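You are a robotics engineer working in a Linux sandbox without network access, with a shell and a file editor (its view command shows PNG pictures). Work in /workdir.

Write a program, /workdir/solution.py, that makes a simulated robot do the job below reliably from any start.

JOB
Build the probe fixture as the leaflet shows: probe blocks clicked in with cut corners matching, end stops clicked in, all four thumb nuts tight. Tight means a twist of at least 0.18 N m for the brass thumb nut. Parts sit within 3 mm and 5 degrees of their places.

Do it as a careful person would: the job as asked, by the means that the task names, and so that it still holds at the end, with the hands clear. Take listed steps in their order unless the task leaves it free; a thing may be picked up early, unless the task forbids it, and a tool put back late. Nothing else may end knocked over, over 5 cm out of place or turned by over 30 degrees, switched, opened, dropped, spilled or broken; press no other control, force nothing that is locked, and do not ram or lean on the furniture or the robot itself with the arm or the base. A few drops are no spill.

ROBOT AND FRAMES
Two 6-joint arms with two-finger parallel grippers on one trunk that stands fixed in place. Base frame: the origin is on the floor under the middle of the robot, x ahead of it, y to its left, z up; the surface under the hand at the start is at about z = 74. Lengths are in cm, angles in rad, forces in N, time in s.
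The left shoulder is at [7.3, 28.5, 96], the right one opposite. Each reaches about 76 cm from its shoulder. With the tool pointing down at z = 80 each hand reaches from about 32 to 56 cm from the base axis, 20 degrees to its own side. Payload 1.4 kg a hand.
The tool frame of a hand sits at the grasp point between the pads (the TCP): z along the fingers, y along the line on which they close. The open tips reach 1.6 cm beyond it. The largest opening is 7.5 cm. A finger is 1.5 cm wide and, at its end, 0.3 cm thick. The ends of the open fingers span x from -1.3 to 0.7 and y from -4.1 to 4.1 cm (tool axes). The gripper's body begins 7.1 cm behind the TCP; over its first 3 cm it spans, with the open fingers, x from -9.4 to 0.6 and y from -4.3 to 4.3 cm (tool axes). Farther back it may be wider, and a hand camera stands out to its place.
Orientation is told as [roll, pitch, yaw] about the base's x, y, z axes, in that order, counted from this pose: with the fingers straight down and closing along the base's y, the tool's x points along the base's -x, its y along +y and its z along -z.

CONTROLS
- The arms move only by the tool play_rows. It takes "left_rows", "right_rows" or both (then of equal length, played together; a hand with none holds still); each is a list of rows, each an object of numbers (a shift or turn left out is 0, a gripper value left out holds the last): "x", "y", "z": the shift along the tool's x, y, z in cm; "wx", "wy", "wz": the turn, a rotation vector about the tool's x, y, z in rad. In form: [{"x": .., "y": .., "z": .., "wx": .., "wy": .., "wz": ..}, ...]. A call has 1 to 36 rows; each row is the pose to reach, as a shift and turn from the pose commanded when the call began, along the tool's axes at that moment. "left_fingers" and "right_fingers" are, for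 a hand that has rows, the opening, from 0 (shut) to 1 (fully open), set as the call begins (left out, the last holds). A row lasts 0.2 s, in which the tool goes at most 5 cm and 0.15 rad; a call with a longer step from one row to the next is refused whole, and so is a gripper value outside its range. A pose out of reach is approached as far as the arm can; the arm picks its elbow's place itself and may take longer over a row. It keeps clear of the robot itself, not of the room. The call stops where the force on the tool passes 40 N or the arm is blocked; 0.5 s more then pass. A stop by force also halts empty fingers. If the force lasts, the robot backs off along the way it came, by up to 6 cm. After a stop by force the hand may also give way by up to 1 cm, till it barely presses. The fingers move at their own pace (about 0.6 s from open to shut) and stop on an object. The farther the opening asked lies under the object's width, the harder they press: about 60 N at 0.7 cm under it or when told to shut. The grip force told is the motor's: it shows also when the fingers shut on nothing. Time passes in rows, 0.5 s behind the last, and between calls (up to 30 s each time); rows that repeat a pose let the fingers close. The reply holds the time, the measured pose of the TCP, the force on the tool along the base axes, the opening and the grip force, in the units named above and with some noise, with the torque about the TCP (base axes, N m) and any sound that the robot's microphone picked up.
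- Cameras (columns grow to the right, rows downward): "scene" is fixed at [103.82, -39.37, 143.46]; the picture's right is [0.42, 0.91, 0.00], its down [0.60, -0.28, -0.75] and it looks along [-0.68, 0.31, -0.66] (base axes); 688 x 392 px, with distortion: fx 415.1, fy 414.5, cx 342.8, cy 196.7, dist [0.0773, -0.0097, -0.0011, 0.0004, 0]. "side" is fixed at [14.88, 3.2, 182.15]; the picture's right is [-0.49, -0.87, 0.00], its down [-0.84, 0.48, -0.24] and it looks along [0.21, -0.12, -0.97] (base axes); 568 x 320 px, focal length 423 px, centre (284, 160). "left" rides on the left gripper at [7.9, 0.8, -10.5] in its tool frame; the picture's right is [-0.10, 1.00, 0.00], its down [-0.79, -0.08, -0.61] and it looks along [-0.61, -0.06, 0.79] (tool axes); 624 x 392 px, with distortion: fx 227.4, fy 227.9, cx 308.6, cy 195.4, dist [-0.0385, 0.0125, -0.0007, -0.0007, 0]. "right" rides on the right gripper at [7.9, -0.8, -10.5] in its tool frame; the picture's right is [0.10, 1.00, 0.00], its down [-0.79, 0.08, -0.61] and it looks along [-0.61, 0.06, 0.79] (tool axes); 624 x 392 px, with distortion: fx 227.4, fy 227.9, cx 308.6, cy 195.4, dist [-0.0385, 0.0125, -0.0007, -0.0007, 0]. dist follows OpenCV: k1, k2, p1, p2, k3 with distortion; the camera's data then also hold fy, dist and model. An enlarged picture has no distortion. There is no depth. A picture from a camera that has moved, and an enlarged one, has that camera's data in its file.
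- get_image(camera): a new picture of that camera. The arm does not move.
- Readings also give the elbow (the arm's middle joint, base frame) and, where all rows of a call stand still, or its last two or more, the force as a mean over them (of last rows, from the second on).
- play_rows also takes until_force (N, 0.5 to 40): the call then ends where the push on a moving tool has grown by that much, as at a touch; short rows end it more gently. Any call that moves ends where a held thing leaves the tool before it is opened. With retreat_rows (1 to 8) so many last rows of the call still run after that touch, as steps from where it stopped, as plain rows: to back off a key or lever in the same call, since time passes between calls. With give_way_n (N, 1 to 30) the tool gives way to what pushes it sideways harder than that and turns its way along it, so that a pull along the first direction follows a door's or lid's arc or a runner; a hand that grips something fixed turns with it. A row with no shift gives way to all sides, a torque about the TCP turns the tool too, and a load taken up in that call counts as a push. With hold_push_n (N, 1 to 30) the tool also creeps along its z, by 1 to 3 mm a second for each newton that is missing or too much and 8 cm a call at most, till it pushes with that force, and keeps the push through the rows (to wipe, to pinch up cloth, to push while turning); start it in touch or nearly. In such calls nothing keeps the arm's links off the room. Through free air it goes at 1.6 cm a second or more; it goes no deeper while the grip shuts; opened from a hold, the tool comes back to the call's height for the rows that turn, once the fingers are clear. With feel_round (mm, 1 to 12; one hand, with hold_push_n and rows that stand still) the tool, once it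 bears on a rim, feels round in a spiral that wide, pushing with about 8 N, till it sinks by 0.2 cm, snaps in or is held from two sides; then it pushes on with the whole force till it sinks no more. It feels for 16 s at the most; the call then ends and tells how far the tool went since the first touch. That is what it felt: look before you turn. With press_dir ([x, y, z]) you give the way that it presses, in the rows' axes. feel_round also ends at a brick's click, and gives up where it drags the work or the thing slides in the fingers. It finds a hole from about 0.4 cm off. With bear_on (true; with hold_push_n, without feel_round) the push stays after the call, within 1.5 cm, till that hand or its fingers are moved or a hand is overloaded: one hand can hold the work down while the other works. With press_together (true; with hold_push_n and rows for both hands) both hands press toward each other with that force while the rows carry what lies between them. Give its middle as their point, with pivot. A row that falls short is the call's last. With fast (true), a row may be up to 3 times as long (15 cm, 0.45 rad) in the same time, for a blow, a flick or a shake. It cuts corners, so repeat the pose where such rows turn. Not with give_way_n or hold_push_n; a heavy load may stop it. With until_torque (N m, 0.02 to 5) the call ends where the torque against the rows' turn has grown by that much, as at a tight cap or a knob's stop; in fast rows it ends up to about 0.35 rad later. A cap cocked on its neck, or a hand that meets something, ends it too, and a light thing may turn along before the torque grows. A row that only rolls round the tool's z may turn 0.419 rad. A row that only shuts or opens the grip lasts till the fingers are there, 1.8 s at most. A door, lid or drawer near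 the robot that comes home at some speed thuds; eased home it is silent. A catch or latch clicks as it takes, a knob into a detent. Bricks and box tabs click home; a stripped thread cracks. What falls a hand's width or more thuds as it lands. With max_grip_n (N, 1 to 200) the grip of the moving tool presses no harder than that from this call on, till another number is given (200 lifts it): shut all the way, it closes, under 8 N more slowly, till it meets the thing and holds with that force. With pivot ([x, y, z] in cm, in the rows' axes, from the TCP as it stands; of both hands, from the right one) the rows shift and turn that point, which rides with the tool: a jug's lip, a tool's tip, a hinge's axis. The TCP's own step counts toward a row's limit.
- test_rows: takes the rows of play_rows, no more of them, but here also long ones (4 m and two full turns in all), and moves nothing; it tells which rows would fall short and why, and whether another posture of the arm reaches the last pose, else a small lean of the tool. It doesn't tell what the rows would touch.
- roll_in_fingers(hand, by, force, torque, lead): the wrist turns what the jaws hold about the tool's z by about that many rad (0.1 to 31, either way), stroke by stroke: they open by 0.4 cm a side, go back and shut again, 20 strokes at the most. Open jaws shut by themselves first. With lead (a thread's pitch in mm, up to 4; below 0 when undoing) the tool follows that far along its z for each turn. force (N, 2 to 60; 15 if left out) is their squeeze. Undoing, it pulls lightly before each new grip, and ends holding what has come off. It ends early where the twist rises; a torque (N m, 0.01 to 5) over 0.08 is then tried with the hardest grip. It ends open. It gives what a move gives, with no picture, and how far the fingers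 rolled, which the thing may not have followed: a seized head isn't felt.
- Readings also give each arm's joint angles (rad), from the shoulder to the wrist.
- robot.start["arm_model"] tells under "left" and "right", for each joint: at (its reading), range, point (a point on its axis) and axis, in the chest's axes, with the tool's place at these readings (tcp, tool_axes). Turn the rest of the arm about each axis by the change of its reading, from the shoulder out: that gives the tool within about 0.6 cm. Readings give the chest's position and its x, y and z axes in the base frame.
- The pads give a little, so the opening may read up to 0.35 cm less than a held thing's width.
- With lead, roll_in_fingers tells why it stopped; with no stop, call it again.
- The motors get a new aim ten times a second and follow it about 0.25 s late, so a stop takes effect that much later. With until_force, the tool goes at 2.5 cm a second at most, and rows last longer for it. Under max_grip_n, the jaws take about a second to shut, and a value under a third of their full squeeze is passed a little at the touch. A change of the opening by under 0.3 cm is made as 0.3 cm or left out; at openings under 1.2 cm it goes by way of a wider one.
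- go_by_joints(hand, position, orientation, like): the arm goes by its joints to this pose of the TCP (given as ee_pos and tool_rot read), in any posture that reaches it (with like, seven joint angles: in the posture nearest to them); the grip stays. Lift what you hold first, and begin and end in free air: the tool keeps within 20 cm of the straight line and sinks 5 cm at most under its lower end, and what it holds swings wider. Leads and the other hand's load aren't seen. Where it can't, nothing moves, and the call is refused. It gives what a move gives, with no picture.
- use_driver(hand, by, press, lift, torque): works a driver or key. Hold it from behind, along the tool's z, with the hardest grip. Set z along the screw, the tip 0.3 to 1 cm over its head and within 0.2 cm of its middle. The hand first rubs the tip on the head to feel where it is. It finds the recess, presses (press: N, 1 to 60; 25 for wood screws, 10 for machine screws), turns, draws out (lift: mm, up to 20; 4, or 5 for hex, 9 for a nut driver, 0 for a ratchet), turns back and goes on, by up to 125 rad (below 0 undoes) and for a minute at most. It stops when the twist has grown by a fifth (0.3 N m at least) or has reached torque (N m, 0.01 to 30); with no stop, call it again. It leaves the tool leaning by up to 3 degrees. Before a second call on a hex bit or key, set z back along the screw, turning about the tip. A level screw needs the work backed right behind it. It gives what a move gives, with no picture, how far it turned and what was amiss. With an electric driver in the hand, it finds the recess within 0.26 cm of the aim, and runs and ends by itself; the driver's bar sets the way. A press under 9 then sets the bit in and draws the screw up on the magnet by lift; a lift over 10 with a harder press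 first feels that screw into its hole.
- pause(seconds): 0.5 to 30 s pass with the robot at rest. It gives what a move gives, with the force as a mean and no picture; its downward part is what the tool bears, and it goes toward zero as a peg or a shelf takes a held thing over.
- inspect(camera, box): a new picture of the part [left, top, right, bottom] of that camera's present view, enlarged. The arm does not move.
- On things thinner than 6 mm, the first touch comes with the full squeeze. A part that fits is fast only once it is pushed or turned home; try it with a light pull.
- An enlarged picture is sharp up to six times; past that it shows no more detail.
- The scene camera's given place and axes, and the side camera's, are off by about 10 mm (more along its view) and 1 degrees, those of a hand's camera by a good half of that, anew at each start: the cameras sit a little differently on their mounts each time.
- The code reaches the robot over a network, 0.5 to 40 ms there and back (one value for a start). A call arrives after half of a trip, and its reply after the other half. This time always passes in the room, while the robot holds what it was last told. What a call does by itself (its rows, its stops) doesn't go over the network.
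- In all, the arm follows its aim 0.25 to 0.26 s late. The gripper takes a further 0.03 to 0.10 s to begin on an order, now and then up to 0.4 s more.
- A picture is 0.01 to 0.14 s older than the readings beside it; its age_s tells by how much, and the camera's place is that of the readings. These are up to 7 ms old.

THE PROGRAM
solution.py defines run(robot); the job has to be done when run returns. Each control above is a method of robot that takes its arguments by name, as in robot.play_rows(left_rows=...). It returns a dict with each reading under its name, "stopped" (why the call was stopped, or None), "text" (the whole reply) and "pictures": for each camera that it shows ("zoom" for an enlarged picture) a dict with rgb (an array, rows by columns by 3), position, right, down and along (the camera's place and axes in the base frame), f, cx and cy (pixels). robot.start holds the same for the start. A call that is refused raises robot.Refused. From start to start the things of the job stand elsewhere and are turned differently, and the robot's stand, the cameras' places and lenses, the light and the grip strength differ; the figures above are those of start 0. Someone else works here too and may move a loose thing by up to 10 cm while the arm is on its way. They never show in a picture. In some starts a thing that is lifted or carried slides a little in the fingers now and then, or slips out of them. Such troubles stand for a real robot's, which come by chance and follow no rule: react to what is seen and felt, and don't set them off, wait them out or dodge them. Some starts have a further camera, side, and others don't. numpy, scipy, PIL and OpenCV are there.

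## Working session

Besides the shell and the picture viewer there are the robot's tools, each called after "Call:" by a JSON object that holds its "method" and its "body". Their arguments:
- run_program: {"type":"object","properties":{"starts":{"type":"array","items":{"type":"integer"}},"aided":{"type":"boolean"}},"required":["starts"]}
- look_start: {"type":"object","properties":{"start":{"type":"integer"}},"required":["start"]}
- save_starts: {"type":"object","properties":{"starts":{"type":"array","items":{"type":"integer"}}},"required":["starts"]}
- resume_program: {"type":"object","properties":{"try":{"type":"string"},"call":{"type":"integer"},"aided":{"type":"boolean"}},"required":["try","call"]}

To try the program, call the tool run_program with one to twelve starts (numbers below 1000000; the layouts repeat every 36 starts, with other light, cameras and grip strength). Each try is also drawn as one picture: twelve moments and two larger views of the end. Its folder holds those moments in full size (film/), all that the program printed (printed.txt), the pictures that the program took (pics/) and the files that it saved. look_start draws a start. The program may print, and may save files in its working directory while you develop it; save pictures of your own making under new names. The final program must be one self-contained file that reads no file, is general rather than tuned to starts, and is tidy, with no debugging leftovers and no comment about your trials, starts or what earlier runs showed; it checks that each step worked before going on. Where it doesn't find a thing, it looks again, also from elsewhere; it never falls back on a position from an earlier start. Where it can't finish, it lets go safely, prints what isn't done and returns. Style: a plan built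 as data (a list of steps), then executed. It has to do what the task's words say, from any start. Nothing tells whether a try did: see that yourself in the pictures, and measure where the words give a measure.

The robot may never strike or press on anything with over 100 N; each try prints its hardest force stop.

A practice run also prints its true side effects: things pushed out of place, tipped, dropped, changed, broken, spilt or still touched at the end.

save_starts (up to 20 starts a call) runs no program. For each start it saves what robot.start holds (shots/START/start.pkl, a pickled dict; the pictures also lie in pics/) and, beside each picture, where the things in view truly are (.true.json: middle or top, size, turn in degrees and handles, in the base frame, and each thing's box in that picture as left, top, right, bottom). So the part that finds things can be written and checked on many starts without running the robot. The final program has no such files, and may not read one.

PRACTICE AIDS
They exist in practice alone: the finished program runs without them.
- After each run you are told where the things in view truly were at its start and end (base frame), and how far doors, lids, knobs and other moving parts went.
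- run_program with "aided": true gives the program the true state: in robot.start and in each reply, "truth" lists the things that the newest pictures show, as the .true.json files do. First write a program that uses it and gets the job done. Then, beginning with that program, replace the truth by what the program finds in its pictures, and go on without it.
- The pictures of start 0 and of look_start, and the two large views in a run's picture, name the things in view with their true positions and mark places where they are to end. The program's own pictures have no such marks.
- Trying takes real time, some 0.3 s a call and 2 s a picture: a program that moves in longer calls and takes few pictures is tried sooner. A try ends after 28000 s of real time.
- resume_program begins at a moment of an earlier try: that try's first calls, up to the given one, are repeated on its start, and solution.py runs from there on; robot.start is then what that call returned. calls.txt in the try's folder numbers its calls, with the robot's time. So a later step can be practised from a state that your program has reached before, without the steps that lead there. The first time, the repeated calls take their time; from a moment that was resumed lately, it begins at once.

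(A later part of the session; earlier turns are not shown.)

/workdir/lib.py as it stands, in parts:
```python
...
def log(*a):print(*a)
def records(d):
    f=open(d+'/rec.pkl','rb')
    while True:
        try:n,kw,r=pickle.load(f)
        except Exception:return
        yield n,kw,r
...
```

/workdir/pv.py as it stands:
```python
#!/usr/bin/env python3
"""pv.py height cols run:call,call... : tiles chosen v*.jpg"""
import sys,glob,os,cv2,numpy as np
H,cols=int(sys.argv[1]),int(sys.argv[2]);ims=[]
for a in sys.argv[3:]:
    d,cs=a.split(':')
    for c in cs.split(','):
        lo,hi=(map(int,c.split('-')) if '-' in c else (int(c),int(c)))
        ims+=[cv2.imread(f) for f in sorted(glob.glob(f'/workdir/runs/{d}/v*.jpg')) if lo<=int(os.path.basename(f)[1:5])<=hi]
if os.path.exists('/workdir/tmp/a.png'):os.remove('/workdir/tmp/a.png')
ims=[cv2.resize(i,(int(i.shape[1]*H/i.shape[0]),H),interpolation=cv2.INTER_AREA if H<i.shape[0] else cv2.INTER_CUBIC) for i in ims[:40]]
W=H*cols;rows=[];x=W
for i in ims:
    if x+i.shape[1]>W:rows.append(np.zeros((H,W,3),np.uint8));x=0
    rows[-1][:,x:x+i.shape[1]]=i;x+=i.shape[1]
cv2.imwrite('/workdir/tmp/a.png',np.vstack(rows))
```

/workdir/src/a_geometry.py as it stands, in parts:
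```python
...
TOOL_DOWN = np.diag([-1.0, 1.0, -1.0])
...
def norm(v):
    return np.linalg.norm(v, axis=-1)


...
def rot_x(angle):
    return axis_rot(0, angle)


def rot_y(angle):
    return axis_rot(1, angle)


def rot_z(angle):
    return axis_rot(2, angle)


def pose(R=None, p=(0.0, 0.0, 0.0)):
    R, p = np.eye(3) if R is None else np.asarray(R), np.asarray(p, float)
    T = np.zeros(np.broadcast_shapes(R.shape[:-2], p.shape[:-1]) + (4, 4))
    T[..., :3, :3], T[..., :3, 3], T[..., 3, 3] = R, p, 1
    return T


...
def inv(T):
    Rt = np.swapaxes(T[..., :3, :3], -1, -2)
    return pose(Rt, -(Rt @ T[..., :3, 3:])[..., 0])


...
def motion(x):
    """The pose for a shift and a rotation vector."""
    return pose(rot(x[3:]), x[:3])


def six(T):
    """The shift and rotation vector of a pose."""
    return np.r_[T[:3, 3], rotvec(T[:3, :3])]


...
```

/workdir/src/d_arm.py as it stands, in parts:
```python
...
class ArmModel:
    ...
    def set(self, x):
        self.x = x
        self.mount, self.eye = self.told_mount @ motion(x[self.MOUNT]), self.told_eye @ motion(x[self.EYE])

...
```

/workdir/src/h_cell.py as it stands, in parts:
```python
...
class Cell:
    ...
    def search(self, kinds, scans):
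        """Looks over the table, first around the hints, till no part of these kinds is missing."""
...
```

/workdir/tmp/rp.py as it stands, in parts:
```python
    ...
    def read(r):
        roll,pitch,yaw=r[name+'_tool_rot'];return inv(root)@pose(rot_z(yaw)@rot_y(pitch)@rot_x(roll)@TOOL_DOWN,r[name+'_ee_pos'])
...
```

```bash
cd /workdir && cat > tmp/clicks.py <<'E'
import glob,re,sys
for d in sorted(glob.glob('/workdir/runs/'+sys.argv[1]+'*_start*')):
    out=[];last=0;name=''
    for l in open(d+'/log.txt'):
        m=re.search(r'\] pick (\w+)',l)
        if m:name=m[1];last=0
        m=re.search(r'\] press (\d+)',l)
        if m:last=int(m[1])
        if 'heard' in l:out.append(f"{name[0]}{last}{'' if 'snap' in l else l.split()[-1]}")
        if 'blocked' in l and last:out.append(f'{name[0]}{last}B')
        m=re.search(r'\] pull (.*)',l)
        if m and name not in('thumb',):out.append(f'({m[1]})')
    print(d[-12:],' '.join(out))
E
python3 tmp/clicks.py 037; python3 tmp/clicks.py 033; cat tmp/calls.py; python3 tmp/calls.py 037_start84 427 431
```

```text
037_start104 g17 b12 y12 r12 e7 e7B (0.62) e12B (0.45) e12B (0.89) e7B (0.11) e21 e7B (0.44) e17
037_start107 g21 b17 y12 r21 e32B (0.65) e32B (0.63) e32B (0.71) e32B (0.79) e32B (0.65) e21 e29B (0.76) e12 e12 e12 e12B
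/037_start75 g17 b17 y17 r21B (0.59) r25 e12 e0 e12 e17B (0.62) e12
/037_start76 g25B (0.55) g25 b21 y12B (0.62) y17 y17B r17 e25 e12 e12B (0.53) e21 e21B e7B (0.39)
/037_start77 g12 b25 y21 r21 (0.78) (0.77) (0.84) (0.8) (0.75) (0.76) (0.76) (0.67) (0.74) (0.95) (0.77) (0.76) (0.69) (0.75) (0.83) (0.7) (0.88) (0.76) (0.86)
/037_start79 (0.68) g21 b21 y12 r25 (0.75) e25 e17 e25 e7
/037_start81 g21 b21 y21 r21 r21B e12 e12B e7 e21 e21
/037_start84 g21 b12 y17B (0.82) y17B (0.58) y17B (0.68) y12B (0.89) y17B (0.62) y17B (0.76) y17B (1.24) y17B (0.66) y17B (0.66) y17B (1.08) y17B (0.7) y17B (0.84) y17B (1.08) y17B (0.6) y17B (0.63)
/037_start85 g25 b25B (0.47) b17 y17B (0.6) y17B (0.69) y17B (0.68) y7B (0.5) y17B (0.64) y17B (0.71) y7B (0.52) y17B (0.62) y17B (0.64) y12B (0.48) y17B (0.8) y17B (0.83) y12B (0.48) y17B (0.9) y17B (0.72) y12B (0.75) y17B (0.67) y17B (0.67) y12B (0.54) y17B (0.69) y17B (0.31) r12 r12B
/037_start88 g12 g12B b12B (0.61) b25 y25 r17 e0 (0.98) e12B (0.81) (0.71) e7 e25 e12 e12B
/037_start93 g21 b7 y17 r21 e12 e12 e25 e7
/037_start97 g12 g12B b17 y17 y17B r12 e7B (0.9) e21 e7 e12 e12B e12
s/033_start1 g25 b12 y17B (0.61) y17B (0.56) y17B (0.55) y12B (0.84) y17B (0.62) y17B (0.61) y12B (0.46) y17B (0.09) r12 r12B e12 e17 e7 e12 e12B
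/033_start10 g12 b21 y17 y17B r17B (0.79) r25 e29B (1.05) e29B (0.96) e29B (0.85) e29B (0.5) e25 e12 e7 e29 e29B e29pop (0.84) e29B (0.75) e7
/033_start12 
/033_start16 g12B (0.6) g21 b12B (0.59) b25 y21 r21 e7 e17 e7 e7B
/033_start18 g17 b17 y25 r12B (0.57) r21 e25 e25 e17B (1.18) e29 e17
/033_start22 g17 b17
/033_start25 g12B (0.72) g17 b17 y17B (0.44) y17B (0.57) y17B (0.55) y12B (0.77) y17B (0.55) y17B (0.37)
/033_start28 g17 b17 y21 r17B (0.44) r21
/033_start31 g21 b17 y17 r17
/033_start33 
s/033_start4 g21 b17 y7 r12
s/033_start7 
exec(open('/workdir/lib.py').read())
d,a,b=sys.argv[1],int(sys.argv[2]),int(sys.argv[3])
for i,(n,kw,r) in enumerate(records('/workdir/runs/'+d)):
    if a<=i<=b and n!='inspect':
        arm=kw.get('hand') or ('left' if 'left_rows' in kw else 'right')
        rows=kw.get(arm+'_rows')
        s=f"{i} {n[:4]} {arm[0]} "+(f"{len(rows)} rows last {np.array(list(rows[-1].values()))} " if rows else '')+str({k:v for k,v in kw.items() if 'rows' not in k and k not in('hand','position','orientation','like')} or '')
        if isinstance(r,str):print(s,'REFUSED',r[:80],np.array(list(rows[0].values())) if rows else '')
        else:print(s,'->',np.array(r[arm+'_ee_pos']),'F',np.array(r[arm+'_force']).round(0),'w',r[arm+'_gripper_width'],'q',np.array(r[arm+'_joint angles'])[REAL_JOINTS] if len(sys.argv)>4 else '',r['stopped'] or '')
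    if i>b:break
427 play r 4 rows last [ 3.07 -0.52  1.57  0.02  0.09 -0.02]  -> [57.39 -3.49 78.49] F [-2. -2. 10.] w 3.3 q  
428 play r 4 rows last [ 3.11 -0.45  1.63  0.02  0.09 -0.02]  -> [57.23 -3.49 78.35] F [ 0.  0. 16.] w 3.3 q  
429 play r 3 rows last [ 2.29 -0.39  1.31  0.02  0.07 -0.02]  -> [57.69 -3.5  78.9 ] F [2. 1. 2.] w 3.3 q  stopped in row 3 (right hand): the arm was blocked; the commanded pose is now the measured one
430 go_b r  -> [57.7  -3.61 78.88] F [-9. -6.  1.] w 3.3 q  
431 play r 3 rows last [ 0.01 -0.11  0.02  0.    0.   -0.  ]  -> [57.72 -3.62 78.93] F [ 0. -0. -1.] w 3.3 q  
```

```bash
cd /workdir && export OMP_NUM_THREADS=1 && cat > tmp/blk.py <<'E'
exec(open('/workdir/lib.py').read())
def rd(r,a):
    roll,pitch,yaw=r[a+'_tool_rot'];return pose(rot_z(yaw)@rot_y(pitch)@rot_x(roll)@TOOL_DOWN,r[a+'_ee_pos'])
rows_=[]
for d in sorted(glob.glob('/workdir/runs/037_start*')):
    aim={};prev={}
    for i,(n,kw,r) in enumerate(records(d)):
        if isinstance(r,str):continue
        if n=='start':
            aim={a:rd(r,a) for a in('left','right')};prev=dict(aim);continue
        if n=='go_by_joints':
            a=kw['hand'];aim[a]=rd({a+'_tool_rot':kw['orientation'],a+'_ee_pos':kw['position']},a);prev[a]=rd(r,a)
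        if n=='play_rows':
            a='left' if 'left_rows' in kw else 'right';R=kw[a+'_rows'];T=[aim[a]@motion(np.array(list(x.values()))) for x in R]
            st=r['stopped'] or '';b='blocked' in st;k=int(re.search(r'row (\d+)',st)[1]) if b else len(R)
            now=rd(r,a);g=six(inv(prev[a] if b else now)@T[k-1]);g0=six(inv(prev[a])@T[k-2]) if k>1 else g
            if b or norm(g[:3])>3 or norm(g[3:])>0.12:rows_.append((d[-3:],i,b,k,len(R),norm(g[:3]),norm(g[3:]),norm(g0[:3]),norm(g0[3:]),r[a+'_force'][2],norm(now[:3,3]-prev[a][:3,3]),norm(six(inv(aim[a])@T[0])[:3])))
            aim[a]=now if st else T[-1];prev[a]=now
pickle.dump(rows_,open('/workdir/tmp/blk.pkl','wb'))
B=[x for x in rows_ if x[2]];N=[x for x in rows_ if not x[2]]
f=lambda x:f'{x[0]} {x[1]} row {x[3]}/{x[4]} gap {x[5]:.1f} {x[6]:.2f} before {x[7]:.1f} {x[8]:.2f} Fz {x[9]:.0f} moved {x[10]:.2f} step {x[11]:.2f}'
print(len(B),len(N))
for x in sorted(B,key=lambda x:x[5])[::2]:print('B',f(x))
for x in sorted(N,key=lambda x:-x[5])[:14]:print('N',f(x))
for x in sorted(N,key=lambda x:-x[6])[:8]:print('N',f(x))
E
python3 tmp/blk.py
```

```text
70 737
B 104 1929 row 5/5 gap 9.2 0.25 before 9.2 0.25 Fz -0 moved 0.73 step 1.33
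B t85 562 row 5/5 gap 10.6 0.29 before 10.6 0.29 Fz -0 moved 0.38 step 1.14
B t97 1516 row 5/5 gap 10.9 0.33 before 10.9 0.33 Fz -1 moved 0.28 step 1.17
B 104 2076 row 5/5 gap 11.1 0.31 before 11.1 0.31 Fz 0 moved 0.41 step 1.25
B t76 1815 row 5/5 gap 11.5 0.32 before 11.5 0.32 Fz 1 moved 0.41 step 1.27
B 107 1482 row 3/3 gap 11.5 0.25 before 11.5 0.25 Fz 3 moved 1.26 step 0.67
B t88 216 row 4/4 gap 11.8 0.33 before 11.8 0.33 Fz -1 moved 0.29 step 1.20
B t76 353 row 4/4 gap 13.0 0.36 before 13.0 0.36 Fz 1 moved 0.58 step 1.33
B t76 1740 row 4/4 gap 13.1 0.38 before 13.1 0.38 Fz 2 moved 0.62 step 1.36
B t81 1635 row 4/4 gap 13.3 0.38 before 13.3 0.38 Fz -0 moved 0.52 step 1.36
B t88 1558 row 5/5 gap 13.3 0.46 before 13.3 0.46 Fz 2 moved 1.58 step 1.05
B 104 1849 row 4/4 gap 13.6 0.38 before 13.6 0.38 Fz 2 moved 0.60 step 1.37
B t84 520 row 4/4 gap 13.7 0.36 before 13.7 0.36 Fz 1 moved 0.65 step 1.41
B t84 429 row 3/3 gap 14.0 0.38 before 14.0 0.38 Fz 2 moved 0.72 step 1.34
B t84 732 row 3/3 gap 14.0 0.39 before 14.0 0.39 Fz 1 moved 0.72 step 1.37
B t85 494 row 3/3 gap 14.1 0.39 before 14.1 0.39 Fz 2 moved 0.69 step 1.40
B t85 772 row 3/3 gap 14.1 0.39 before 14.1 0.39 Fz 2 moved 0.76 step 1.39
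B t85 424 row 3/3 gap 14.1 0.39 before 14.1 0.39 Fz 2 moved 0.72 step 1.39
B t97 151 row 5/5 gap 14.1 0.42 before 14.1 0.42 Fz -2 moved 0.50 step 1.08
B t84 640 row 3/3 gap 14.1 0.39 before 14.1 0.39 Fz 1 moved 0.70 step 1.40
B t85 979 row 3/3 gap 14.2 0.39 before 14.2 0.39 Fz 1 moved 0.68 step 1.38
B t85 793 row 3/3 gap 14.2 0.39 before 14.2 0.39 Fz 0 moved 0.71 step 1.41
B t85 586 row 3/3 gap 14.2 0.39 before 14.2 0.39 Fz 2 moved 0.68 step 1.39
B t84 826 row 3/3 gap 14.2 0.39 before 14.2 0.39 Fz 1 moved 0.65 step 1.40
B t84 472 row 3/3 gap 14.2 0.39 before 14.2 0.39 Fz 1 moved 0.72 step 1.45
B t85 402 row 3/3 gap 14.3 0.39 before 14.3 0.39 Fz 2 moved 0.68 step 1.42
B t85 886 row 3/3 gap 14.4 0.39 before 14.4 0.39 Fz 1 moved 0.91 step 1.42
B t85 655 row 4/4 gap 14.4 0.40 before 14.4 0.40 Fz 1 moved 0.53 step 1.47
B t85 748 row 4/4 gap 14.6 0.41 before 14.6 0.41 Fz 1 moved 0.59 step 1.47
B t85 841 row 4/4 gap 14.7 0.41 before 14.7 0.41 Fz 1 moved 0.54 step 1.49
B 107 1642 row 3/3 gap 15.3 0.42 before 15.3 0.42 Fz 3 moved 1.42 step 0.89
B t85 224 row 3/3 gap 15.5 0.41 before 15.5 0.41 Fz 1 moved 0.94 step 1.10
B t75 260 row 3/3 gap 16.1 0.43 before 16.1 0.43 Fz 2 moved 0.86 step 1.31
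B t81 574 row 3/3 gap 16.4 0.45 before 16.4 0.45 Fz 2 moved 0.99 step 1.36
B t76 1764 row 3/3 gap 16.4 0.46 before 16.4 0.46 Fz 1 moved 0.74 step 1.31
N t76 194 row 3/3 gap 15.2 0.41 before 15.6 0.42 Fz 27 moved 0.52 step 1.17
N t76 1656 row 3/3 gap 14.7 0.42 before 15.2 0.43 Fz 26 moved 0.65 step 1.14
N t79 127 row 4/4 gap 14.7 0.50 before 14.7 0.50 Fz 21 moved 0.02 step 0.84
N t84 350 row 3/3 gap 14.1 0.42 before 14.5 0.42 Fz 23 moved 0.40 step 1.15
N t81 511 row 3/3 gap 14.0 0.36 before 14.4 0.37 Fz 24 moved 0.45 step 1.17
N t76 1763 row 3/3 gap 13.8 0.38 before 14.0 0.39 Fz 20 moved 0.16 step 1.39
N t81 573 row 3/3 gap 13.7 0.37 before 14.0 0.38 Fz 20 moved 0.35 step 1.41
N 107 1641 row 3/3 gap 13.6 0.38 before 14.0 0.38 Fz 27 moved 0.51 step 0.99
N t75 259 row 3/3 gap 13.5 0.36 before 13.7 0.37 Fz 20 moved 0.21 step 1.36
N t76 168 row 3/3 gap 13.4 0.35 before 13.7 0.35 Fz 24 moved 0.29 step 1.15
N t85 223 row 3/3 gap 13.4 0.35 before 13.6 0.36 Fz 24 moved 0.22 step 1.12
N t76 193 row 3/3 gap 13.3 0.36 before 13.6 0.36 Fz 24 moved 0.34 step 1.15
N t84 708 row 4/4 gap 13.3 0.35 before 13.7 0.36 Fz 15 moved 0.51 step 1.42
N t97 1538 row 3/3 gap 13.2 0.37 before 13.5 0.38 Fz 24 moved 0.30 step 1.09
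N t97 1324 row 36/36 gap 0.4 3.14 before 0.5 2.97 Fz 1 moved 0.26 step 0.11
N t88 1301 row 36/36 gap 0.5 3.14 before 0.4 2.99 Fz 0 moved 0.21 step 0.38
N t76 1621 row 36/36 gap 0.4 3.13 before 0.4 2.99 Fz 0 moved 0.11 step 0.46
N 104 1536 row 36/36 gap 0.4 3.12 before 0.3 2.99 Fz 0 moved 0.31 step 0.12
N t93 1025 row 36/36 gap 0.1 3.11 before 0.3 2.99 Fz -0 moved 0.32 step 0.27
N 107 943 row 36/36 gap 0.9 3.10 before 0.8 2.99 Fz 0 moved 0.20 step 0.07
N t75 993 row 36/36 gap 0.9 3.09 before 1.0 3.00 Fz 0 moved 0.13 step 0.16
N t79 1298 row 36/36 gap 0.8 3.08 before 0.8 3.01 Fz 0 moved 0.06 step 0.08
```

```bash
cd /workdir && ./lg 037_start77 1175 1221 "marks|SNAP|CPU|lifted|heat|fingers (left|right)|sight|locate" | head -40; rm -f tmp/a.png; ./pv.py 260 5 037_start77:1176-1300 >/dev/null; ls runs/037_start77/v1[12]*.jpg | wc -l
```

```text
1175 see thumb nut [0.53 -0. 2.41 0.22 0.45 -0.32] m 0.87 n 94 fill 0.89
1175 DONE tighten a thumb nut on the near right post
1175 pick end stop right cost 0.4 open 3.9 lean 0 rest None 
1180 see end stop [-1.34 0.88 1.1 0.04 0.04 -0.24] m 1.00 n 66 fill 0.99
1184 down [0.39 0.14 -0.02]
1185 gripped 2.02 2.1 [-0.32 -0.55 -0.31]
1187 see end stop [0.09 0.85 -0.65 1.27 -0.03 0.02] m 0.60 n 25 fill 1.00
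1187 goal 0.5 [0.4 0.4 0.4] lean 0 slack 0.64
1192 displacement [0 0] 0.81
1197 displacement [4 1] 0.64
1197 see end stop [0.13 1.56 -1.59 1.23 -0.02 -0.] m 0.86 n 36 fill 0.97
1197 SLID [-0.98 -0.12 1.67 0.02 -1.23 0.]
1199 above [0.44 -0.12 -0.05] [0.83 0.55 11.35]
1201 touched [0. 0.] [-0.38 0.45 3.17]
1202 press 7 [-3.26 -5.67 8.31] [-0.2 0.9 6.5]
1203 press 12 [-3.29 -5.63 8.26] [-0.2 -0.4 10.5]
1204 press 17 [-3.33 -5.59 8.2] [1.1 2.2 17.3]
1205 press 21 [-3.37 -5.57 8.15] [1.2 0.3 19.4]
1206 press 25 [-3.38 -5.6 8.09] [1.4 0.1 24.7]
1207 press 29 [-3.54 -5.66 7.94] [0.5 0.4 28.2]
1208 press 32 [-3.72 -5.7 7.54] [-0.3 -0.1 29.2]
1209 press 35 [-3.72 -5.7 7.49] [0.7 0.3 34.]
1213 pull 0.78
1216 pick end stop right cost 8.7 open 3.9 lean 7 rest None 
1220 see end stop [1.45 15.05 0.33 -0.04 0.1 -0.58] m 0.42 n 34 fill 0.83
1220 TROUBLE click in end stop 1 - the end stop has been moved
23
```

View /workdir/tmp/a.png

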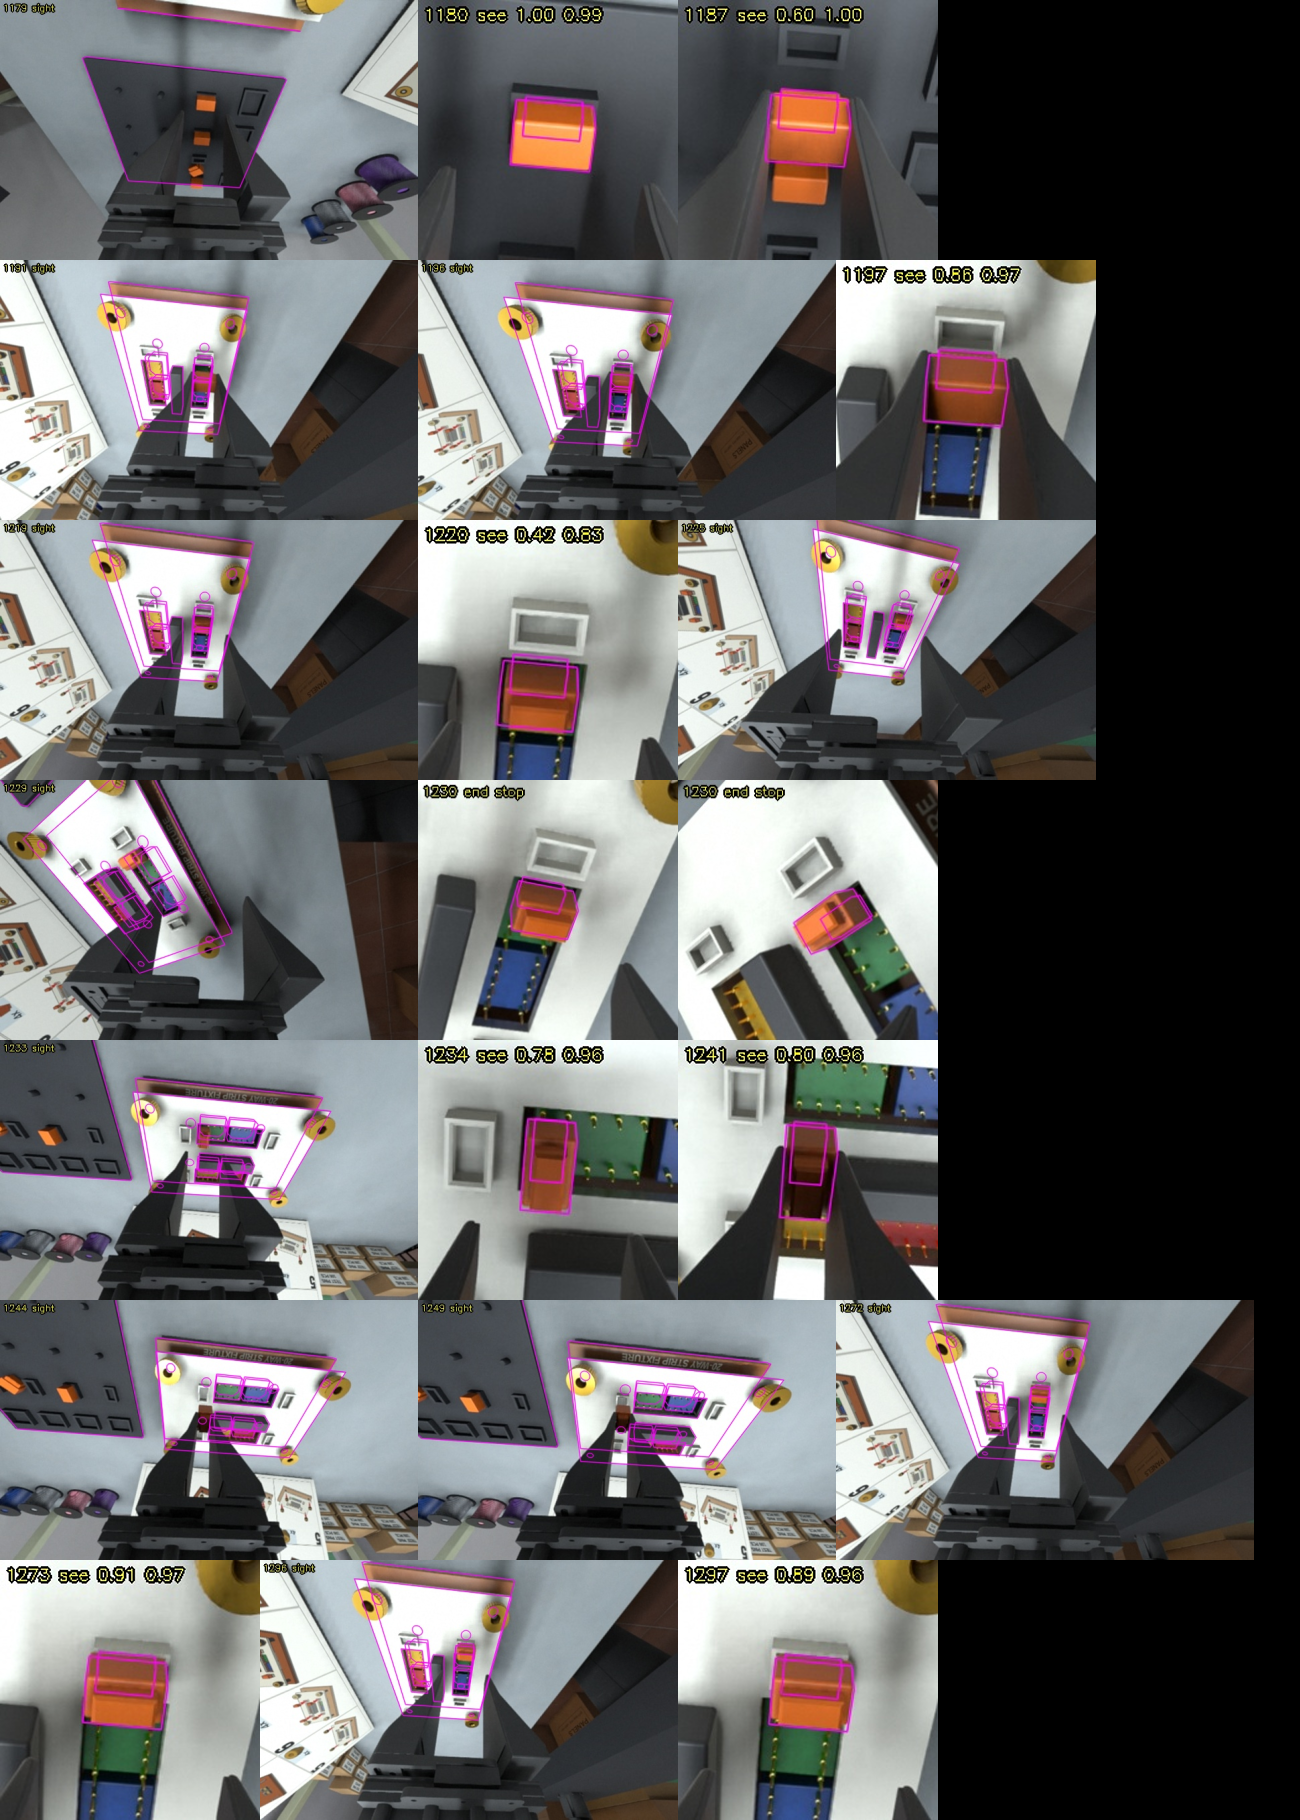

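```bash
cd /workdir && cat > tmp/inh.py <<'E'
import glob,re,sys,numpy as np
np.set_printoptions(precision=1,suppress=True)
num=lambda s:np.array([float(x) for x in s.split()])
for d in sorted(glob.glob('/workdir/runs/'+sys.argv[1]+'*_start*')):
    cur=None;out=[]
    for l in open(d+'/log.txt'):
        m=re.search(r'\[(\d+) .*\] pick (\w+).* lean (\d+) rest (\S+)',l)
        if m:cur=[m[1],m[2][0]+m[3]];grip=0;out.append(cur) if m[2][0] in sys.argv[2] else 0
        if cur is None:continue
        if 'gripped' in l:grip=1
        m=re.search(r'SLID \[(.*)\]',l)
        if m:v=num(m[1]);cur.append(f'S({v[0]:.1f},{v[2]:.1f},{v[4]:.0f})')
        m=re.search(r'displacement \[(.*)\] (.*)',l)
        if m and np.abs(num(m[1])).max()>1:cur.append(f'd{num(m[1]).astype(int)}{m[2]}')
        m=re.search(r'touched \[.*\] \[(.*)\]',l)
        if m:cur.append(f't{num(m[1])[2]:.1f}')
        if 'heard snap' in l:cur.append('OK');cur=None
    print(d[-3:],' | '.join(' '.join(c[1:]) for c in out if any(x[0]=='t' for x in c[2:])))
E
python3 tmp/inh.py 037 e; echo; python3 tmp/inh.py 037 gbyr | cut -c1-330; grep -n "def displacement" -A22 src/*.py
```

```text
104 e45 t2.6 OK | e53 t1.6 | e67 t5.5 t5.6 t6.1 t3.7 | e7 d[2 0]0.93 d[3 0]0.89 S(-1.9,2.2,-1) t0.2 OK | e52 S(-1.4,1.3,-0) t3.7
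107 e0 S(-2.6,2.0,-1) d[4 2]0.71 t2.7 | e7 S(-1.7,0.5,-1) t2.5 | e0 S(-1.2,1.0,-1) d[-2 -1]0.76 t-0.1 OK | e22 S(-1.0,1.2,0) t3.7 | e15 S(-2.2,2.6,1) t4.9 t3.6 OK | e30 t3.5 OK
t75 e7 t0.8 OK | e30 S(-0.8,-1.0,-2) t4.1 OK | e15 S(-2.4,1.3,0) t3.3 OK | e37 S(-1.3,0.6,-1) t4.4 t3.7
t76 e23 S(-2.1,2.5,-0) t3.2 OK | e38 t0.1 OK | e38 S(-1.4,1.7,0) t2.4 | e52 S(-0.9,1.5,0) t3.8 t2.0
t77 e0 d[4 1]0.64 S(-1.0,1.7,-1) t3.2 | e0 t1.9 | e0 S(-0.0,-1.8,-1) t0.1 | e0 S(-0.3,-1.7,-1) t-0.4 | e3 S(0.3,-2.0,-2) t3.5 | e0 S(0.5,-1.4,-0) t-0.0 | e0 S(0.8,-1.4,-0) t0.2
t79 e7 S(-2.4,2.9,0) t2.5 | e0 t2.7 OK | e0 S(-1.7,-0.1,-2) t4.2 t4.1 t4.6 d[2 1]0.83 t2.8 OK | e15 t0.2 OK
t81 e38 t1.0 OK | e22 t4.4 t3.7 OK | e22 t1.3 OK | e0 S(-1.2,2.2,1) d[2 0]0.77 t1.1 OK
t84 
t85 
t88 e0 S(1.1,-2.0,-1) d[-2  0]0.85 t4.9 OK | e0 S(-2.2,1.8,-1) t2.2 | e30 t3.9 t4.0 t4.1 | e15 t1.2 OK | e52 S(-2.1,1.2,-0) t2.2 OK
t93 e0 t0.2 OK | e0 t0.0 OK | e0 d[-3  0]0.75 S(-1.0,2.0,-1) t2.0 OK | e15 S(-1.6,1.5,1) t3.0 OK
t97 e53 t0.9 | e45 S(-1.2,1.3,0) t3.6 OK | e52 t0.7 OK | e30 S(-3.1,0.7,1) t4.0 t3.8 t3.1 OK

104 g7 t1.4 OK | b7 t6.9 t1.1 OK | y30 t7.4 t7.9 t1.9 OK | r30 S(1.5,-0.9,-1) t7.0 t7.4 t7.0 t1.9 OK
107 g0 S(-0.6,1.4,0) t1.7 OK | b7 t1.7 OK | y15 t1.0 OK | r22 t6.5 t1.1 OK
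t75 g15 t0.4 OK | b22 t1.8 OK | y23 t6.9 t2.6 OK | r30 t0.9
t76 g23 t1.8 | b15 t1.2 OK | y37 S(-0.3,-1.6,-0) t6.5 t6.6 t6.8 t0.9 | r45 t1.4 OK
t77 g38 t2.7 OK | b0 t1.5 OK | y0 t6.3 t1.4 OK | r8 t1.9 OK
t79 g45 t1.9 | b0 t2.4 OK | y19 S(-0.6,1.6,-2) t1.6 OK | r7 S(1.6,-0.5,-0) t1.1 OK
t81 g8 t2.1 OK | b15 S(1.6,-1.2,-0) t1.7 OK | y22 t0.8 OK | r30 S(0.8,-1.6,0) t7.3 t6.7 t7.3 t2.6 OK
t84 g45 S(0.5,1.6,-1) t0.9 OK | b22 t1.6 OK | y29 t2.0 | y37 t0.1 | y38 S(2.3,-0.3,-2) t0.3 | y38 t0.2 | y38 S(1.3,-1.4,-1) t0.4 | y52 S(0.9,-3.2,-1) t5.2 t5.0 t5.2 t5.4 t5.6 t5.5 t5.5 t5.2 t5.4 d[2 0]0.83 t6.1 d[2 0]0.88 t6.6 d[2 0]0.84 t5.5 d[2 0]0.9 t5.7 d[2 1]0.88 t6.4
t85 g15 t0.9 OK | b30 S(0.0,-1.7,-1) t0.8 | y42 S(-3.2,-1.1,-0) t6.9 t8.3 t8.5 t7.1 t7.6 t6.4 t8.1 t7.6 d[2 1]0.5 t8.9 d[2 0]0.49 t4.3 | y45 t0.8 | y45 t1.5 | y45 S(-0.1,2.7,-1) t1.6 | y45 S(-0.1,1.6,-1) t1.0 | y45 t1.0 | y45 t0.5 | r37 t0.5 OK
t88 g37 t0.7 OK | b45 t0.3 | y8 t0.4 OK | r0 t0.5 OK
t93 g0 t7.3 t2.1 OK | b0 S(1.2,-0.8,1) t7.7 t7.6 t3.1 OK | y8 t1.2 OK | r7 t1.6 OK
t97 g52 t1.6 OK | b15 t2.0 OK | y30 t2.1 OK | r30 S(1.3,-1.5,-0) t7.7 t8.0 t7.6 t8.1 t5.1 OK
src/g_parts.py:321:def displacement(before, after, solids):
src/g_parts.py-322-    """How far (cm) the solids' edges have shifted from one close-up to another that is cut out alike."""
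src/g_parts.py-323-    def edges(pic):
src/g_parts.py-324-        grey = np.log(pic.channel("rgb") + 20)
src/g_parts.py-325-        return np.sqrt(norm(np.concatenate([cv2.Sobel(grey, -1, *order) for order in ((1, 0), (0, 1))], -1)))
src/g_parts.py-326-
src/g_parts.py-327-    n = int(0.7 * CLOSEUP_SCALE)
src/g_parts.py-328-    mask = before.paint(solids, 3) & (1 - cv2.dilate(before.hidden, disc(3)))
src/g_parts.py-329-    match = cv2.matchTemplate(edges(after), edges(before)[n:-n, n:-n], cv2.TM_CCOEFF_NORMED, mask=mask[n:-n, n:-n])
src/g_parts.py-330-    _, likeness, _, place = cv2.minMaxLoc(np.nan_to_num(match))
src/g_parts.py-331-    log("displacement", np.subtract(place, n), round(likeness, 2))
src/g_parts.py-332-    return norm(np.subtract(place, n)) / CLOSEUP_SCALE if likeness > 0.4 else np.inf
```

```bash
cd /workdir && grep -n "CLOSEUP_SCALE =" src/*.py; for d in runs/03[0-7]_start*; do grep -H -B2 "SLID" $d/log.txt | grep -A2 displacement | grep -v "^--" | paste - - - | awk -v d=$d '{print}' | sed -E 's/runs\/([0-9]+_start[0-9]+)\/log.txt[-:]/\1 /; s/runs\/[^ ]*log.txt[-:]\[[0-9]+ [0-9]+s\]//g; s/ +/ /g; s/see ([a-z]+)[^[]*\[[^]]*\]/\1/' ; done | grep -v "displacement \[ \?-\?[0-3]  \?-\?[0-3]\] 0.[5-9]" | cut -c1-170 | head -40; ./lg 037_start97 160 182 | grep -v sight; ./lg 037_start107 1790 1806 | grep -v sight
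```

```text
src/c_vision.py:102:CLOSEUP_SCALE = 30
032_start28 [412 595s] displacement [0 0] 0.34	 spring m 0.87 n 20 fill 0.98	 SLID [-1.64 0. 1.98 -0. -0.17 0. ]
033_start10 [465 651s] displacement [ 0 -5] 0.82	 spring m 0.59 n 10 fill 0.89	 SLID [-2.08 0.1 -1.74 -0.01 -0.07 0. ]
033_start10 [915 1205s] displacement [4 0] 0.82	 end m 0.90 n 36 fill 0.99	 SLID [-1.61 0. 1.46 0.01 1.29 -0.01]
037_start107 [990 1632s] displacement [ 0 -4] 0.28	 thumb m 0.37 n 23 fill 0.93	 SLID [ 2.54 -0. -1.36 0.01 0.18 -0. ]
037_start107 [1199 2000s] displacement [ 0 -4] 0.35	 thumb m 0.41 n 25 fill 0.92	 SLID [ 1.66 0.03 -1.07 -0. 0.53 0. ]
037_start75 [900 1348s] displacement [ 1 -1] 0.34	 thumb m 0.65 n 45 fill 0.93	 SLID [ 0.67 0.08 1.41 -0.01 0.48 0. ]
037_start76 [504 707s] displacement [-3 0] 0.4	 spring m 0.00 n 0 fill 1.00	 SLID [ 3.55 1.32 2.33 -0. -0. -0. ]
037_start76 [783 1064s] displacement [ 0 -18] 0.37	 spring m 0.55 n 11 fill 0.96	 SLID [-4.37 0.01 1.58 -0. 0.08 0. ]
037_start77 [1197 1939s] displacement [4 1] 0.64	 end m 0.86 n 36 fill 0.97	 SLID [-0.98 -0.12 1.67 0.02 -1.23 0. ]
037_start81 [834 1106s] displacement [ 1 -10] 0.37	 spring m 0.00 n 0 fill 1.00	 SLID [ 2.37 -0.9 1.74 0. -0. -0. ]
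037_start81 [1346 1953s] displacement [ 2 -9] 0.56	 thumb m 0.75 n 62 fill 0.94	 SLID [ 1.64 0.08 1.83 0.02 -0.18 -0.01]
167 identify blue 2 [6.15 -24.78 2.18] up [0. -0. 1.] yaw 0 m 0.93 fill 0.87 score 15.2 gap 0.15
167 keyed blue 0 [0. -0. 1.]
167 pick blue right cost 5.4 open 5.2 lean 23 rest [-17. -3. 0. 0. 0. 2.09] 
171 see blue [-0.82 1.97 1.71 0.07 -0.2 -0.09] m 0.92 n 110 fill 0.86
175 down [-0.95 0.17 -0.31]
176 gripped 3.3 3.4 [-0.87 0.08 -0.11]
178 see blue [0.49 0.02 -0.45 -0.04 -1.1 0.02] m 0.54 n 53 fill 0.48
178 TROUBLE click in the blue - the blue probe block doesn't sit in the fingers as it should
1792 identify end stop 2 [-7.6 21. 1.02] up [1. -0. 0.] yaw -89 m 0.68 fill 0.91 score 9.0 gap -0.03
1792 pick end stop left cost 5.2 open 3.1 lean 30 rest None 
1796 see end stop [0.3 0.21 -0.19 -2.57 0.04 -0.16] m 0.54 n 52 fill 0.95
1800 down [0.75 -0.02 -0.27]
1801 gripped 1.2 1.3 [-0.03 -0.22 -1.07]
1803 see end stop [-0.05 0.1 0.11 0.02 0.26 -0.02] m 0.29 n 17 fill 0.90
1803 TROUBLE click in end stop 4 - the end stop doesn't sit in the fingers as it should
```

```bash
cd /workdir && export OMP_NUM_THREADS=1 && cat > tmp/gf.py <<'E'
exec(open('/workdir/lib.py').read())
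for d in sorted(glob.glob('/workdir/runs/03[37]_start*')):
    g=[];snd=set()
    for i,(n,kw,r) in enumerate(records(d)):
        if isinstance(r,dict) and 'right_gripper_force' in r:
            g.append((r['left_gripper_force'],r['right_gripper_force']))
            for m in re.findall(r'[^\n]*(?:heard|sound)[^\n]*',r.get('text','')):snd.add(m[:70])
    print(d[-12:],np.percentile(g,99,axis=0),snd)
E
python3 tmp/gf.py | cut -c1-250; ./lg 037_start79 100 160 | grep -E "pick|press|touch|pull|heard|goal"; ./lg 037_start107 1400 1490 | grep -E "pick|press|touch|pull|heard|goal|see" | head -32
```

```text
s/033_start1 [50.3 50.5] {'heard: snap'}
/033_start10 [53.4 53.5] {'heard: pop', 'heard: snap'}
/033_start12 [0.1 0.2] set()
/033_start16 [57.4 57.4] {'heard: snap'}
/033_start18 [58.5 58.5] {'heard: snap'}
/033_start22 [ 0.2  50.33] {'heard: snap'}
/033_start25 [54.4  54.05] {'heard: snap'}
/033_start28 [54.2 54.4] {'heard: snap'}
/033_start31 [53.26 53.4 ] {'heard: snap'}
/033_start33 [ 0.2  50.43] set()
s/033_start4 [52.46 52.16] {'heard: snap'}
s/033_start7 [0.2 0.2] set()
037_start104 [53.4 53.2] {'heard: snap'}
037_start107 [50.25 50.4 ] {'heard: snap'}
/037_start75 [53.2 53.3] {'heard: snap'}
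/037_start76 [52.2 52.3] {'heard: snap'}
/037_start77 [54.06 54.56] {'heard: snap'}
/037_start79 [ 0.3 59.4] {'heard: snap'}
/037_start81 [51.6 52.5] {'heard: snap'}
/037_start84 [57.32 57.4 ] {'heard: snap'}
/037_start85 [60.4  60.44] {'heard: snap'}
/037_start88 [57.4 57.2] {'heard: snap'}
/037_start93 [49.78 50.4 ] {'heard: snap'}
/037_start97 [54.4 54.2] {'heard: snap'}
110 goal 2.0 [0.32 0.32 0.32] lean 45 slack 0.75
122 touched [0. 0.] [-0.71 1.35 1.89]
123 press 7 [-4.57 -1.83 4.65] [0.5 -0.2 6.1]
124 press 12 [-4.75 -1.85 4.48] [-0.9 -0.3 11.8]
125 press 17 [-4.9 -1.87 4.34] [0.5 0.3 15.]
126 press 21 [-5.17 -1.99 4.07] [-0.1 0. 20.5]
132 pull 0.68
135 pick green right cost 9.1 open 5.2 lean 8 rest None 
147 press 7 [-3.43 -1.91 4.75] [-1.4 -0.8 6.4]
148 press 12 [-3.46 -1.92 4.66] [0.4 0.3 11.9]
149 press 17 [-3.46 -1.95 4.58] [1.7 1.2 18.4]
150 press 21 [-3.55 -1.9 4.53] [1.1 0.4 19.9]
151 heard snap
151 press 25 [-3.59 -1.94 4.35] [0.2 1.7 23.6]
1403 see end stop [0.18 -1.74 1.21 -0.01 0.07 -0.04] m 1.00 n 66 fill 0.99
1410 see end stop [0.04 3.07 -1.92 0.87 -0. -0.01] m 0.81 n 35 fill 0.97
1411 goal 0.1 [0.4 0.4 0.4] lean 1 slack 0.48
1420 see end stop [0.03 0.33 -0.54 -2.2 0. -0.01] m 0.86 n 38 fill 0.96
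1423 touched [0. 0.] [-0.46 0.01 2.66]
1424 press 7 [-3.38 -5.75 8.11] [-5.4 -4.1 6.1]
1425 press 12 [-3.42 -5.7 8.04] [1.5 1. 11.6]
1426 press 17 [-3.48 -5.66 7.91] [-3.3 -3.5 15.8]
1427 press 21 [-3.47 -5.67 7.84] [-1.2 -0.8 21.1]
1428 press 25 [-3.49 -5.63 7.76] [-0.4 -0.6 23.7]
1429 press 29 [-3.67 -5.71 7.57] [0.2 0.3 27.1]
1430 press 32 [-3.78 -5.78 7.13] [-0.5 -0.7 29.8]
1436 pull 0.65
1439 pick end stop right cost 9.9 open 3.9 lean 8 rest None 
1443 see end stop [-0.1 3.94 0.23 -0.02 0.06 -0.06] m 0.81 n 42 fill 0.98
1450 press 7 [-3.36 -5.03 7.55] [1.1 0.1 6.3]
1451 press 12 [-3.41 -4.99 7.45] [0. 1.2 12.5]
1452 press 17 [-3.46 -4.99 7.32] [0.2 0. 15.9]
1453 press 21 [-3.55 -4.93 7.26] [-1.3 -1.2 19.7]
1454 press 25 [-3.63 -4.86 7.17] [-0.4 -2.2 24.5]
1455 press 29 [-3.8 -4.92 6.97] [0.9 0.1 27.7]
1456 press 32 [-3.87 -5.06 6.49] [0.7 1.4 30.2]
1462 pull 0.63
1465 pick end stop right cost 9.9 open 3.9 lean 8 rest None 
1469 see end stop [-0. 3.45 0.95 -0.04 0.01 1.24] m 0.91 n 49 fill 0.98
1475 press 7 [-3.26 -5.07 7.7] [1. 1.3 8.3]
1476 press 12 [-3.32 -5.02 7.63] [1.8 0.7 11.5]
1477 press 17 [-3.36 -5.02 7.52] [1.4 0.8 17.4]
1478 press 21 [-3.41 -4.97 7.45] [1.4 1.4 21.6]
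1479 press 25 [-3.57 -5.09 7.24] [0. -1.4 24.2]
1480 press 29 [-3.66 -5.06 7.16] [1.3 1. 28.1]
1481 press 32 [-3.81 -5.12 6.67] [-0.7 -0.1 29.4]
```

```bash
cd /workdir && X="marks|SNAP|CPU|lifted|heat|fingers (left|right)|sight|locate|above|displacement"; ./lg 037_start85 1070 1246 "$X" | grep -v "lowered" | head -50; echo; ./lg 037_start104 700 800 "$X" | head -40
```

```text
1074 see spring [-0.04 0.29 -1.3 -0.41 -0.04 -0.11] m 0.54 n 26 fill 0.86
1078 see spring [-0.74 -1.14 0.54 0.01 -0.75 0.04] m 0.36 n 23 fill 0.66
1078 DONE put a spring on the far left post
1088 identify spring 2 [19.89 -27.83 0.89] up [0. 0. 1.] yaw 2 m 0.52 fill 0.85 score 6.7 gap -0.41
1088 pick spring right cost 18.7 open 4.0 lean 48 rest [-17. 3. 0. 0. -0. 1.05] askew
1092 see spring [-1.72 1.44 -0.26 -0.07 0.05 -0.16] m 0.47 n 34 fill 0.83
1096 down [0.21 0.62 1.31]
1097 gripped 0.0 1.5393079133453083 [2.99 1.9 6.15]
1098 TROUBLE put a spring on the far right post - the fingers didn't close on the spring properly
1108 identify spring 2 [17.59 -34.37 1.33] up [0. 0. 1.] yaw -1 m 0.48 fill 0.76 score 6.2 gap 0.03
1108 pick spring right cost 10.5 open 3.2 lean 45 rest None 
1112 see spring [3.7 1.42 -0.43 0.08 -0.02 0.08] m 0.47 n 33 fill 0.78
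1116 down [-0.4 -0.06 0.24]
1117 gripped 1.33 1.4 [1.16 -0.89 -1.62]
1119 see spring [-2.16 0.07 3.67 0. -0.43 0.] m 0.57 n 16 fill 0.98
1119 SLID [-0.89 0.07 -4.21 -0. -0.43 0.]
1120 goal 1.0 [0.23 0.4 0.4] lean 44 slack 0.45
1124 see spring [0.87 -0.08 -1.06 -0.01 -0.2 0.] m 0.52 n 15 fill 0.98
1132 touched [0. 0.] [-1.71 -0.64 21.1]
1140 see spring [-0.54 0.21 -0.79 1.46 0.11 -0.15] m 0.46 n 23 fill 0.76
1144 see spring [-0.14 -0.36 -0.9 0.05 -0.06 -0.09] m 0.47 n 23 fill 0.84
1144 DONE put a spring on the far right post
1152 identify spring 2 [20.39 -39.59 0.86] up [0. -0. 1.] yaw -1 m 0.47 fill 0.84 score 6.3 gap -0.44
1152 pick spring right cost 18.0 open 4.0 lean 48 rest [-17. 3. 0. 0. -0. 1.05] askew
1156 see spring [-2.79 -1.76 -0.64 -0.29 0.11 0.08] m 0.47 n 34 fill 0.81
1160 down [0.53 -0.87 0.73]
1161 gripped 1.31 1.560013938681633 [2.39 -0. 1.28]
1177 identify spring 2 [-16.41 3.82 0.67] up [-0. 1. -0.] yaw 154 m 0.63 fill 0.87 score 8.1 gap -0.03
1177 pick spring left cost 7.5 open 3.2 lean 30 rest None 
1183 see spring [0.01 0.89 -1.13 0.25 0.02 -0.] m 0.33 n 24 fill 0.65
1187 down [0.4 -0.14 1.01]
1188 gripped 1.31 1.4 [0.22 -0.56 -1.21]
1190 see spring [0.27 0. 1.98 -0. -0.14 -0.] m 0.31 n 5 fill 0.92
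1190 goal 2.0 [0.25 0.4 0.4] lean 60 slack 0.76
1203 touched [0. 0.] [0.2 -1.9 23.78]
1213 touched [0. 0.] [1.66 -0.37 23.58]
1223 touched [1.3 0.] [1.74 1.39 22.86]
1230 see spring [-0.12 -0.27 0.48 0.02 0.18 0.06] m 0.45 n 29 fill 0.81
1234 see spring [0. -0.01 -0.25 -0.01 -0.03 -0.01] m 0.49 n 24 fill 0.87
1234 DONE put a spring on the near left post
1244 identify spring 2 [21.66 -27.49 0.6] up [0. 1. -0.] yaw 93 m 0.43 fill 0.84 score 6.6 gap -0.10
1244 no grasp spring [21.66 -27.49 0.7]
1244 TROUBLE put a spring on the near right post - no way was found to take the spring to its place
1246 no grasp spring [21.66 -27.49 0.7]
1246 TROUBLE put a spring on the near right post - no way was found to take the spring to its place

702 refit floating plate 1.0 271 [0.15 0.11 4.4 0.28 -0.02 0.36]
702 see floating plate [1.48 1.14 -0.03 0.28 -0.02 0.36] m 1.00 n 271 fill 1.00
702 DONE lay the floating plate on the springs
702 pick thumb nut left cost 3.2 open 4.4 lean 37 rest None 
706 see thumb nut [-3.21 -1.24 0.26 -0.23 -0.02 0.29] m 0.84 n 102 fill 0.95
712 down [0.06 -0.01 1.4]
713 gripped 2.48 2.56 [-0.2 -0.75 1.38]
715 see thumb nut [1.15 -0.13 -0.06 0.06 -0.27 -0.] m 0.85 n 52 fill 0.95
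715 arc 11
716 RESYNC [-0.64 -0.09 -0.42 0.01 -0.02 -0.01]
728 touched [0. 0.] [1.49 -1.48 7.91]
729 first stroke [-4.5 -2.24 7.92]
731 pull 0.57
741 touched [0. 0.] [0.91 0.34 8.08]
742 first stroke [-1.97 -0.48 7.49]
744 pull 0.22
747 run down left 13 lean 38
751 see thumb nut [-0.21 -0.11 -4.71 0.3 -0.14 -0.] m 0.11 n 12 fill 0.38
751 TROUBLE tighten a thumb nut on the far left post - the nut is not on its post
760 identify thumb nut 2 [3.8 7.93 6.46] up [-0.05 0.73 0.68] yaw -145 m 0.48 fill 0.92 score 8.8 gap -0.17
760 pick thumb nut left cost 5.6 open 3.3 lean 24 rest None 
764 see thumb nut [-0.44 0.89 1.34 -0.03 -0.1 0.08] m 0.38 n 45 fill 0.95
768 down [-0.47 -0.35 -0.8]
769 gripped 2.04 2.56 [3.17 -0.74 3.19]
770 TROUBLE tighten a thumb nut on the far left post - the fingers didn't close on the thumb nut properly
780 identify thumb nut 2 [3.73 7.29 6.48] up [0. 1. 0.] yaw -74 m 0.86 fill 0.97 score 12.2 gap 0.17
780 pick thumb nut left cost 11.8 open 4.4 lean 68 rest [-19. -13. 0. 0. 0. -2.62] 
784 see thumb nut [-0.42 -0.45 -2.53 -0.14 0.19 -0.02] m 0.60 n 55 fill 0.92
788 down [-0.63 0.35 -0.84]
789 gripped 2.48 2.56 [-0.24 0.2 -0.01]
791 see thumb nut [-0.13 -0.17 2.05 -0.01 -0.17 0.] m 0.53 n 36 fill 0.90
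791 SLID [0.98 -0.17 -1.84 0.01 -0.17 0.]
```

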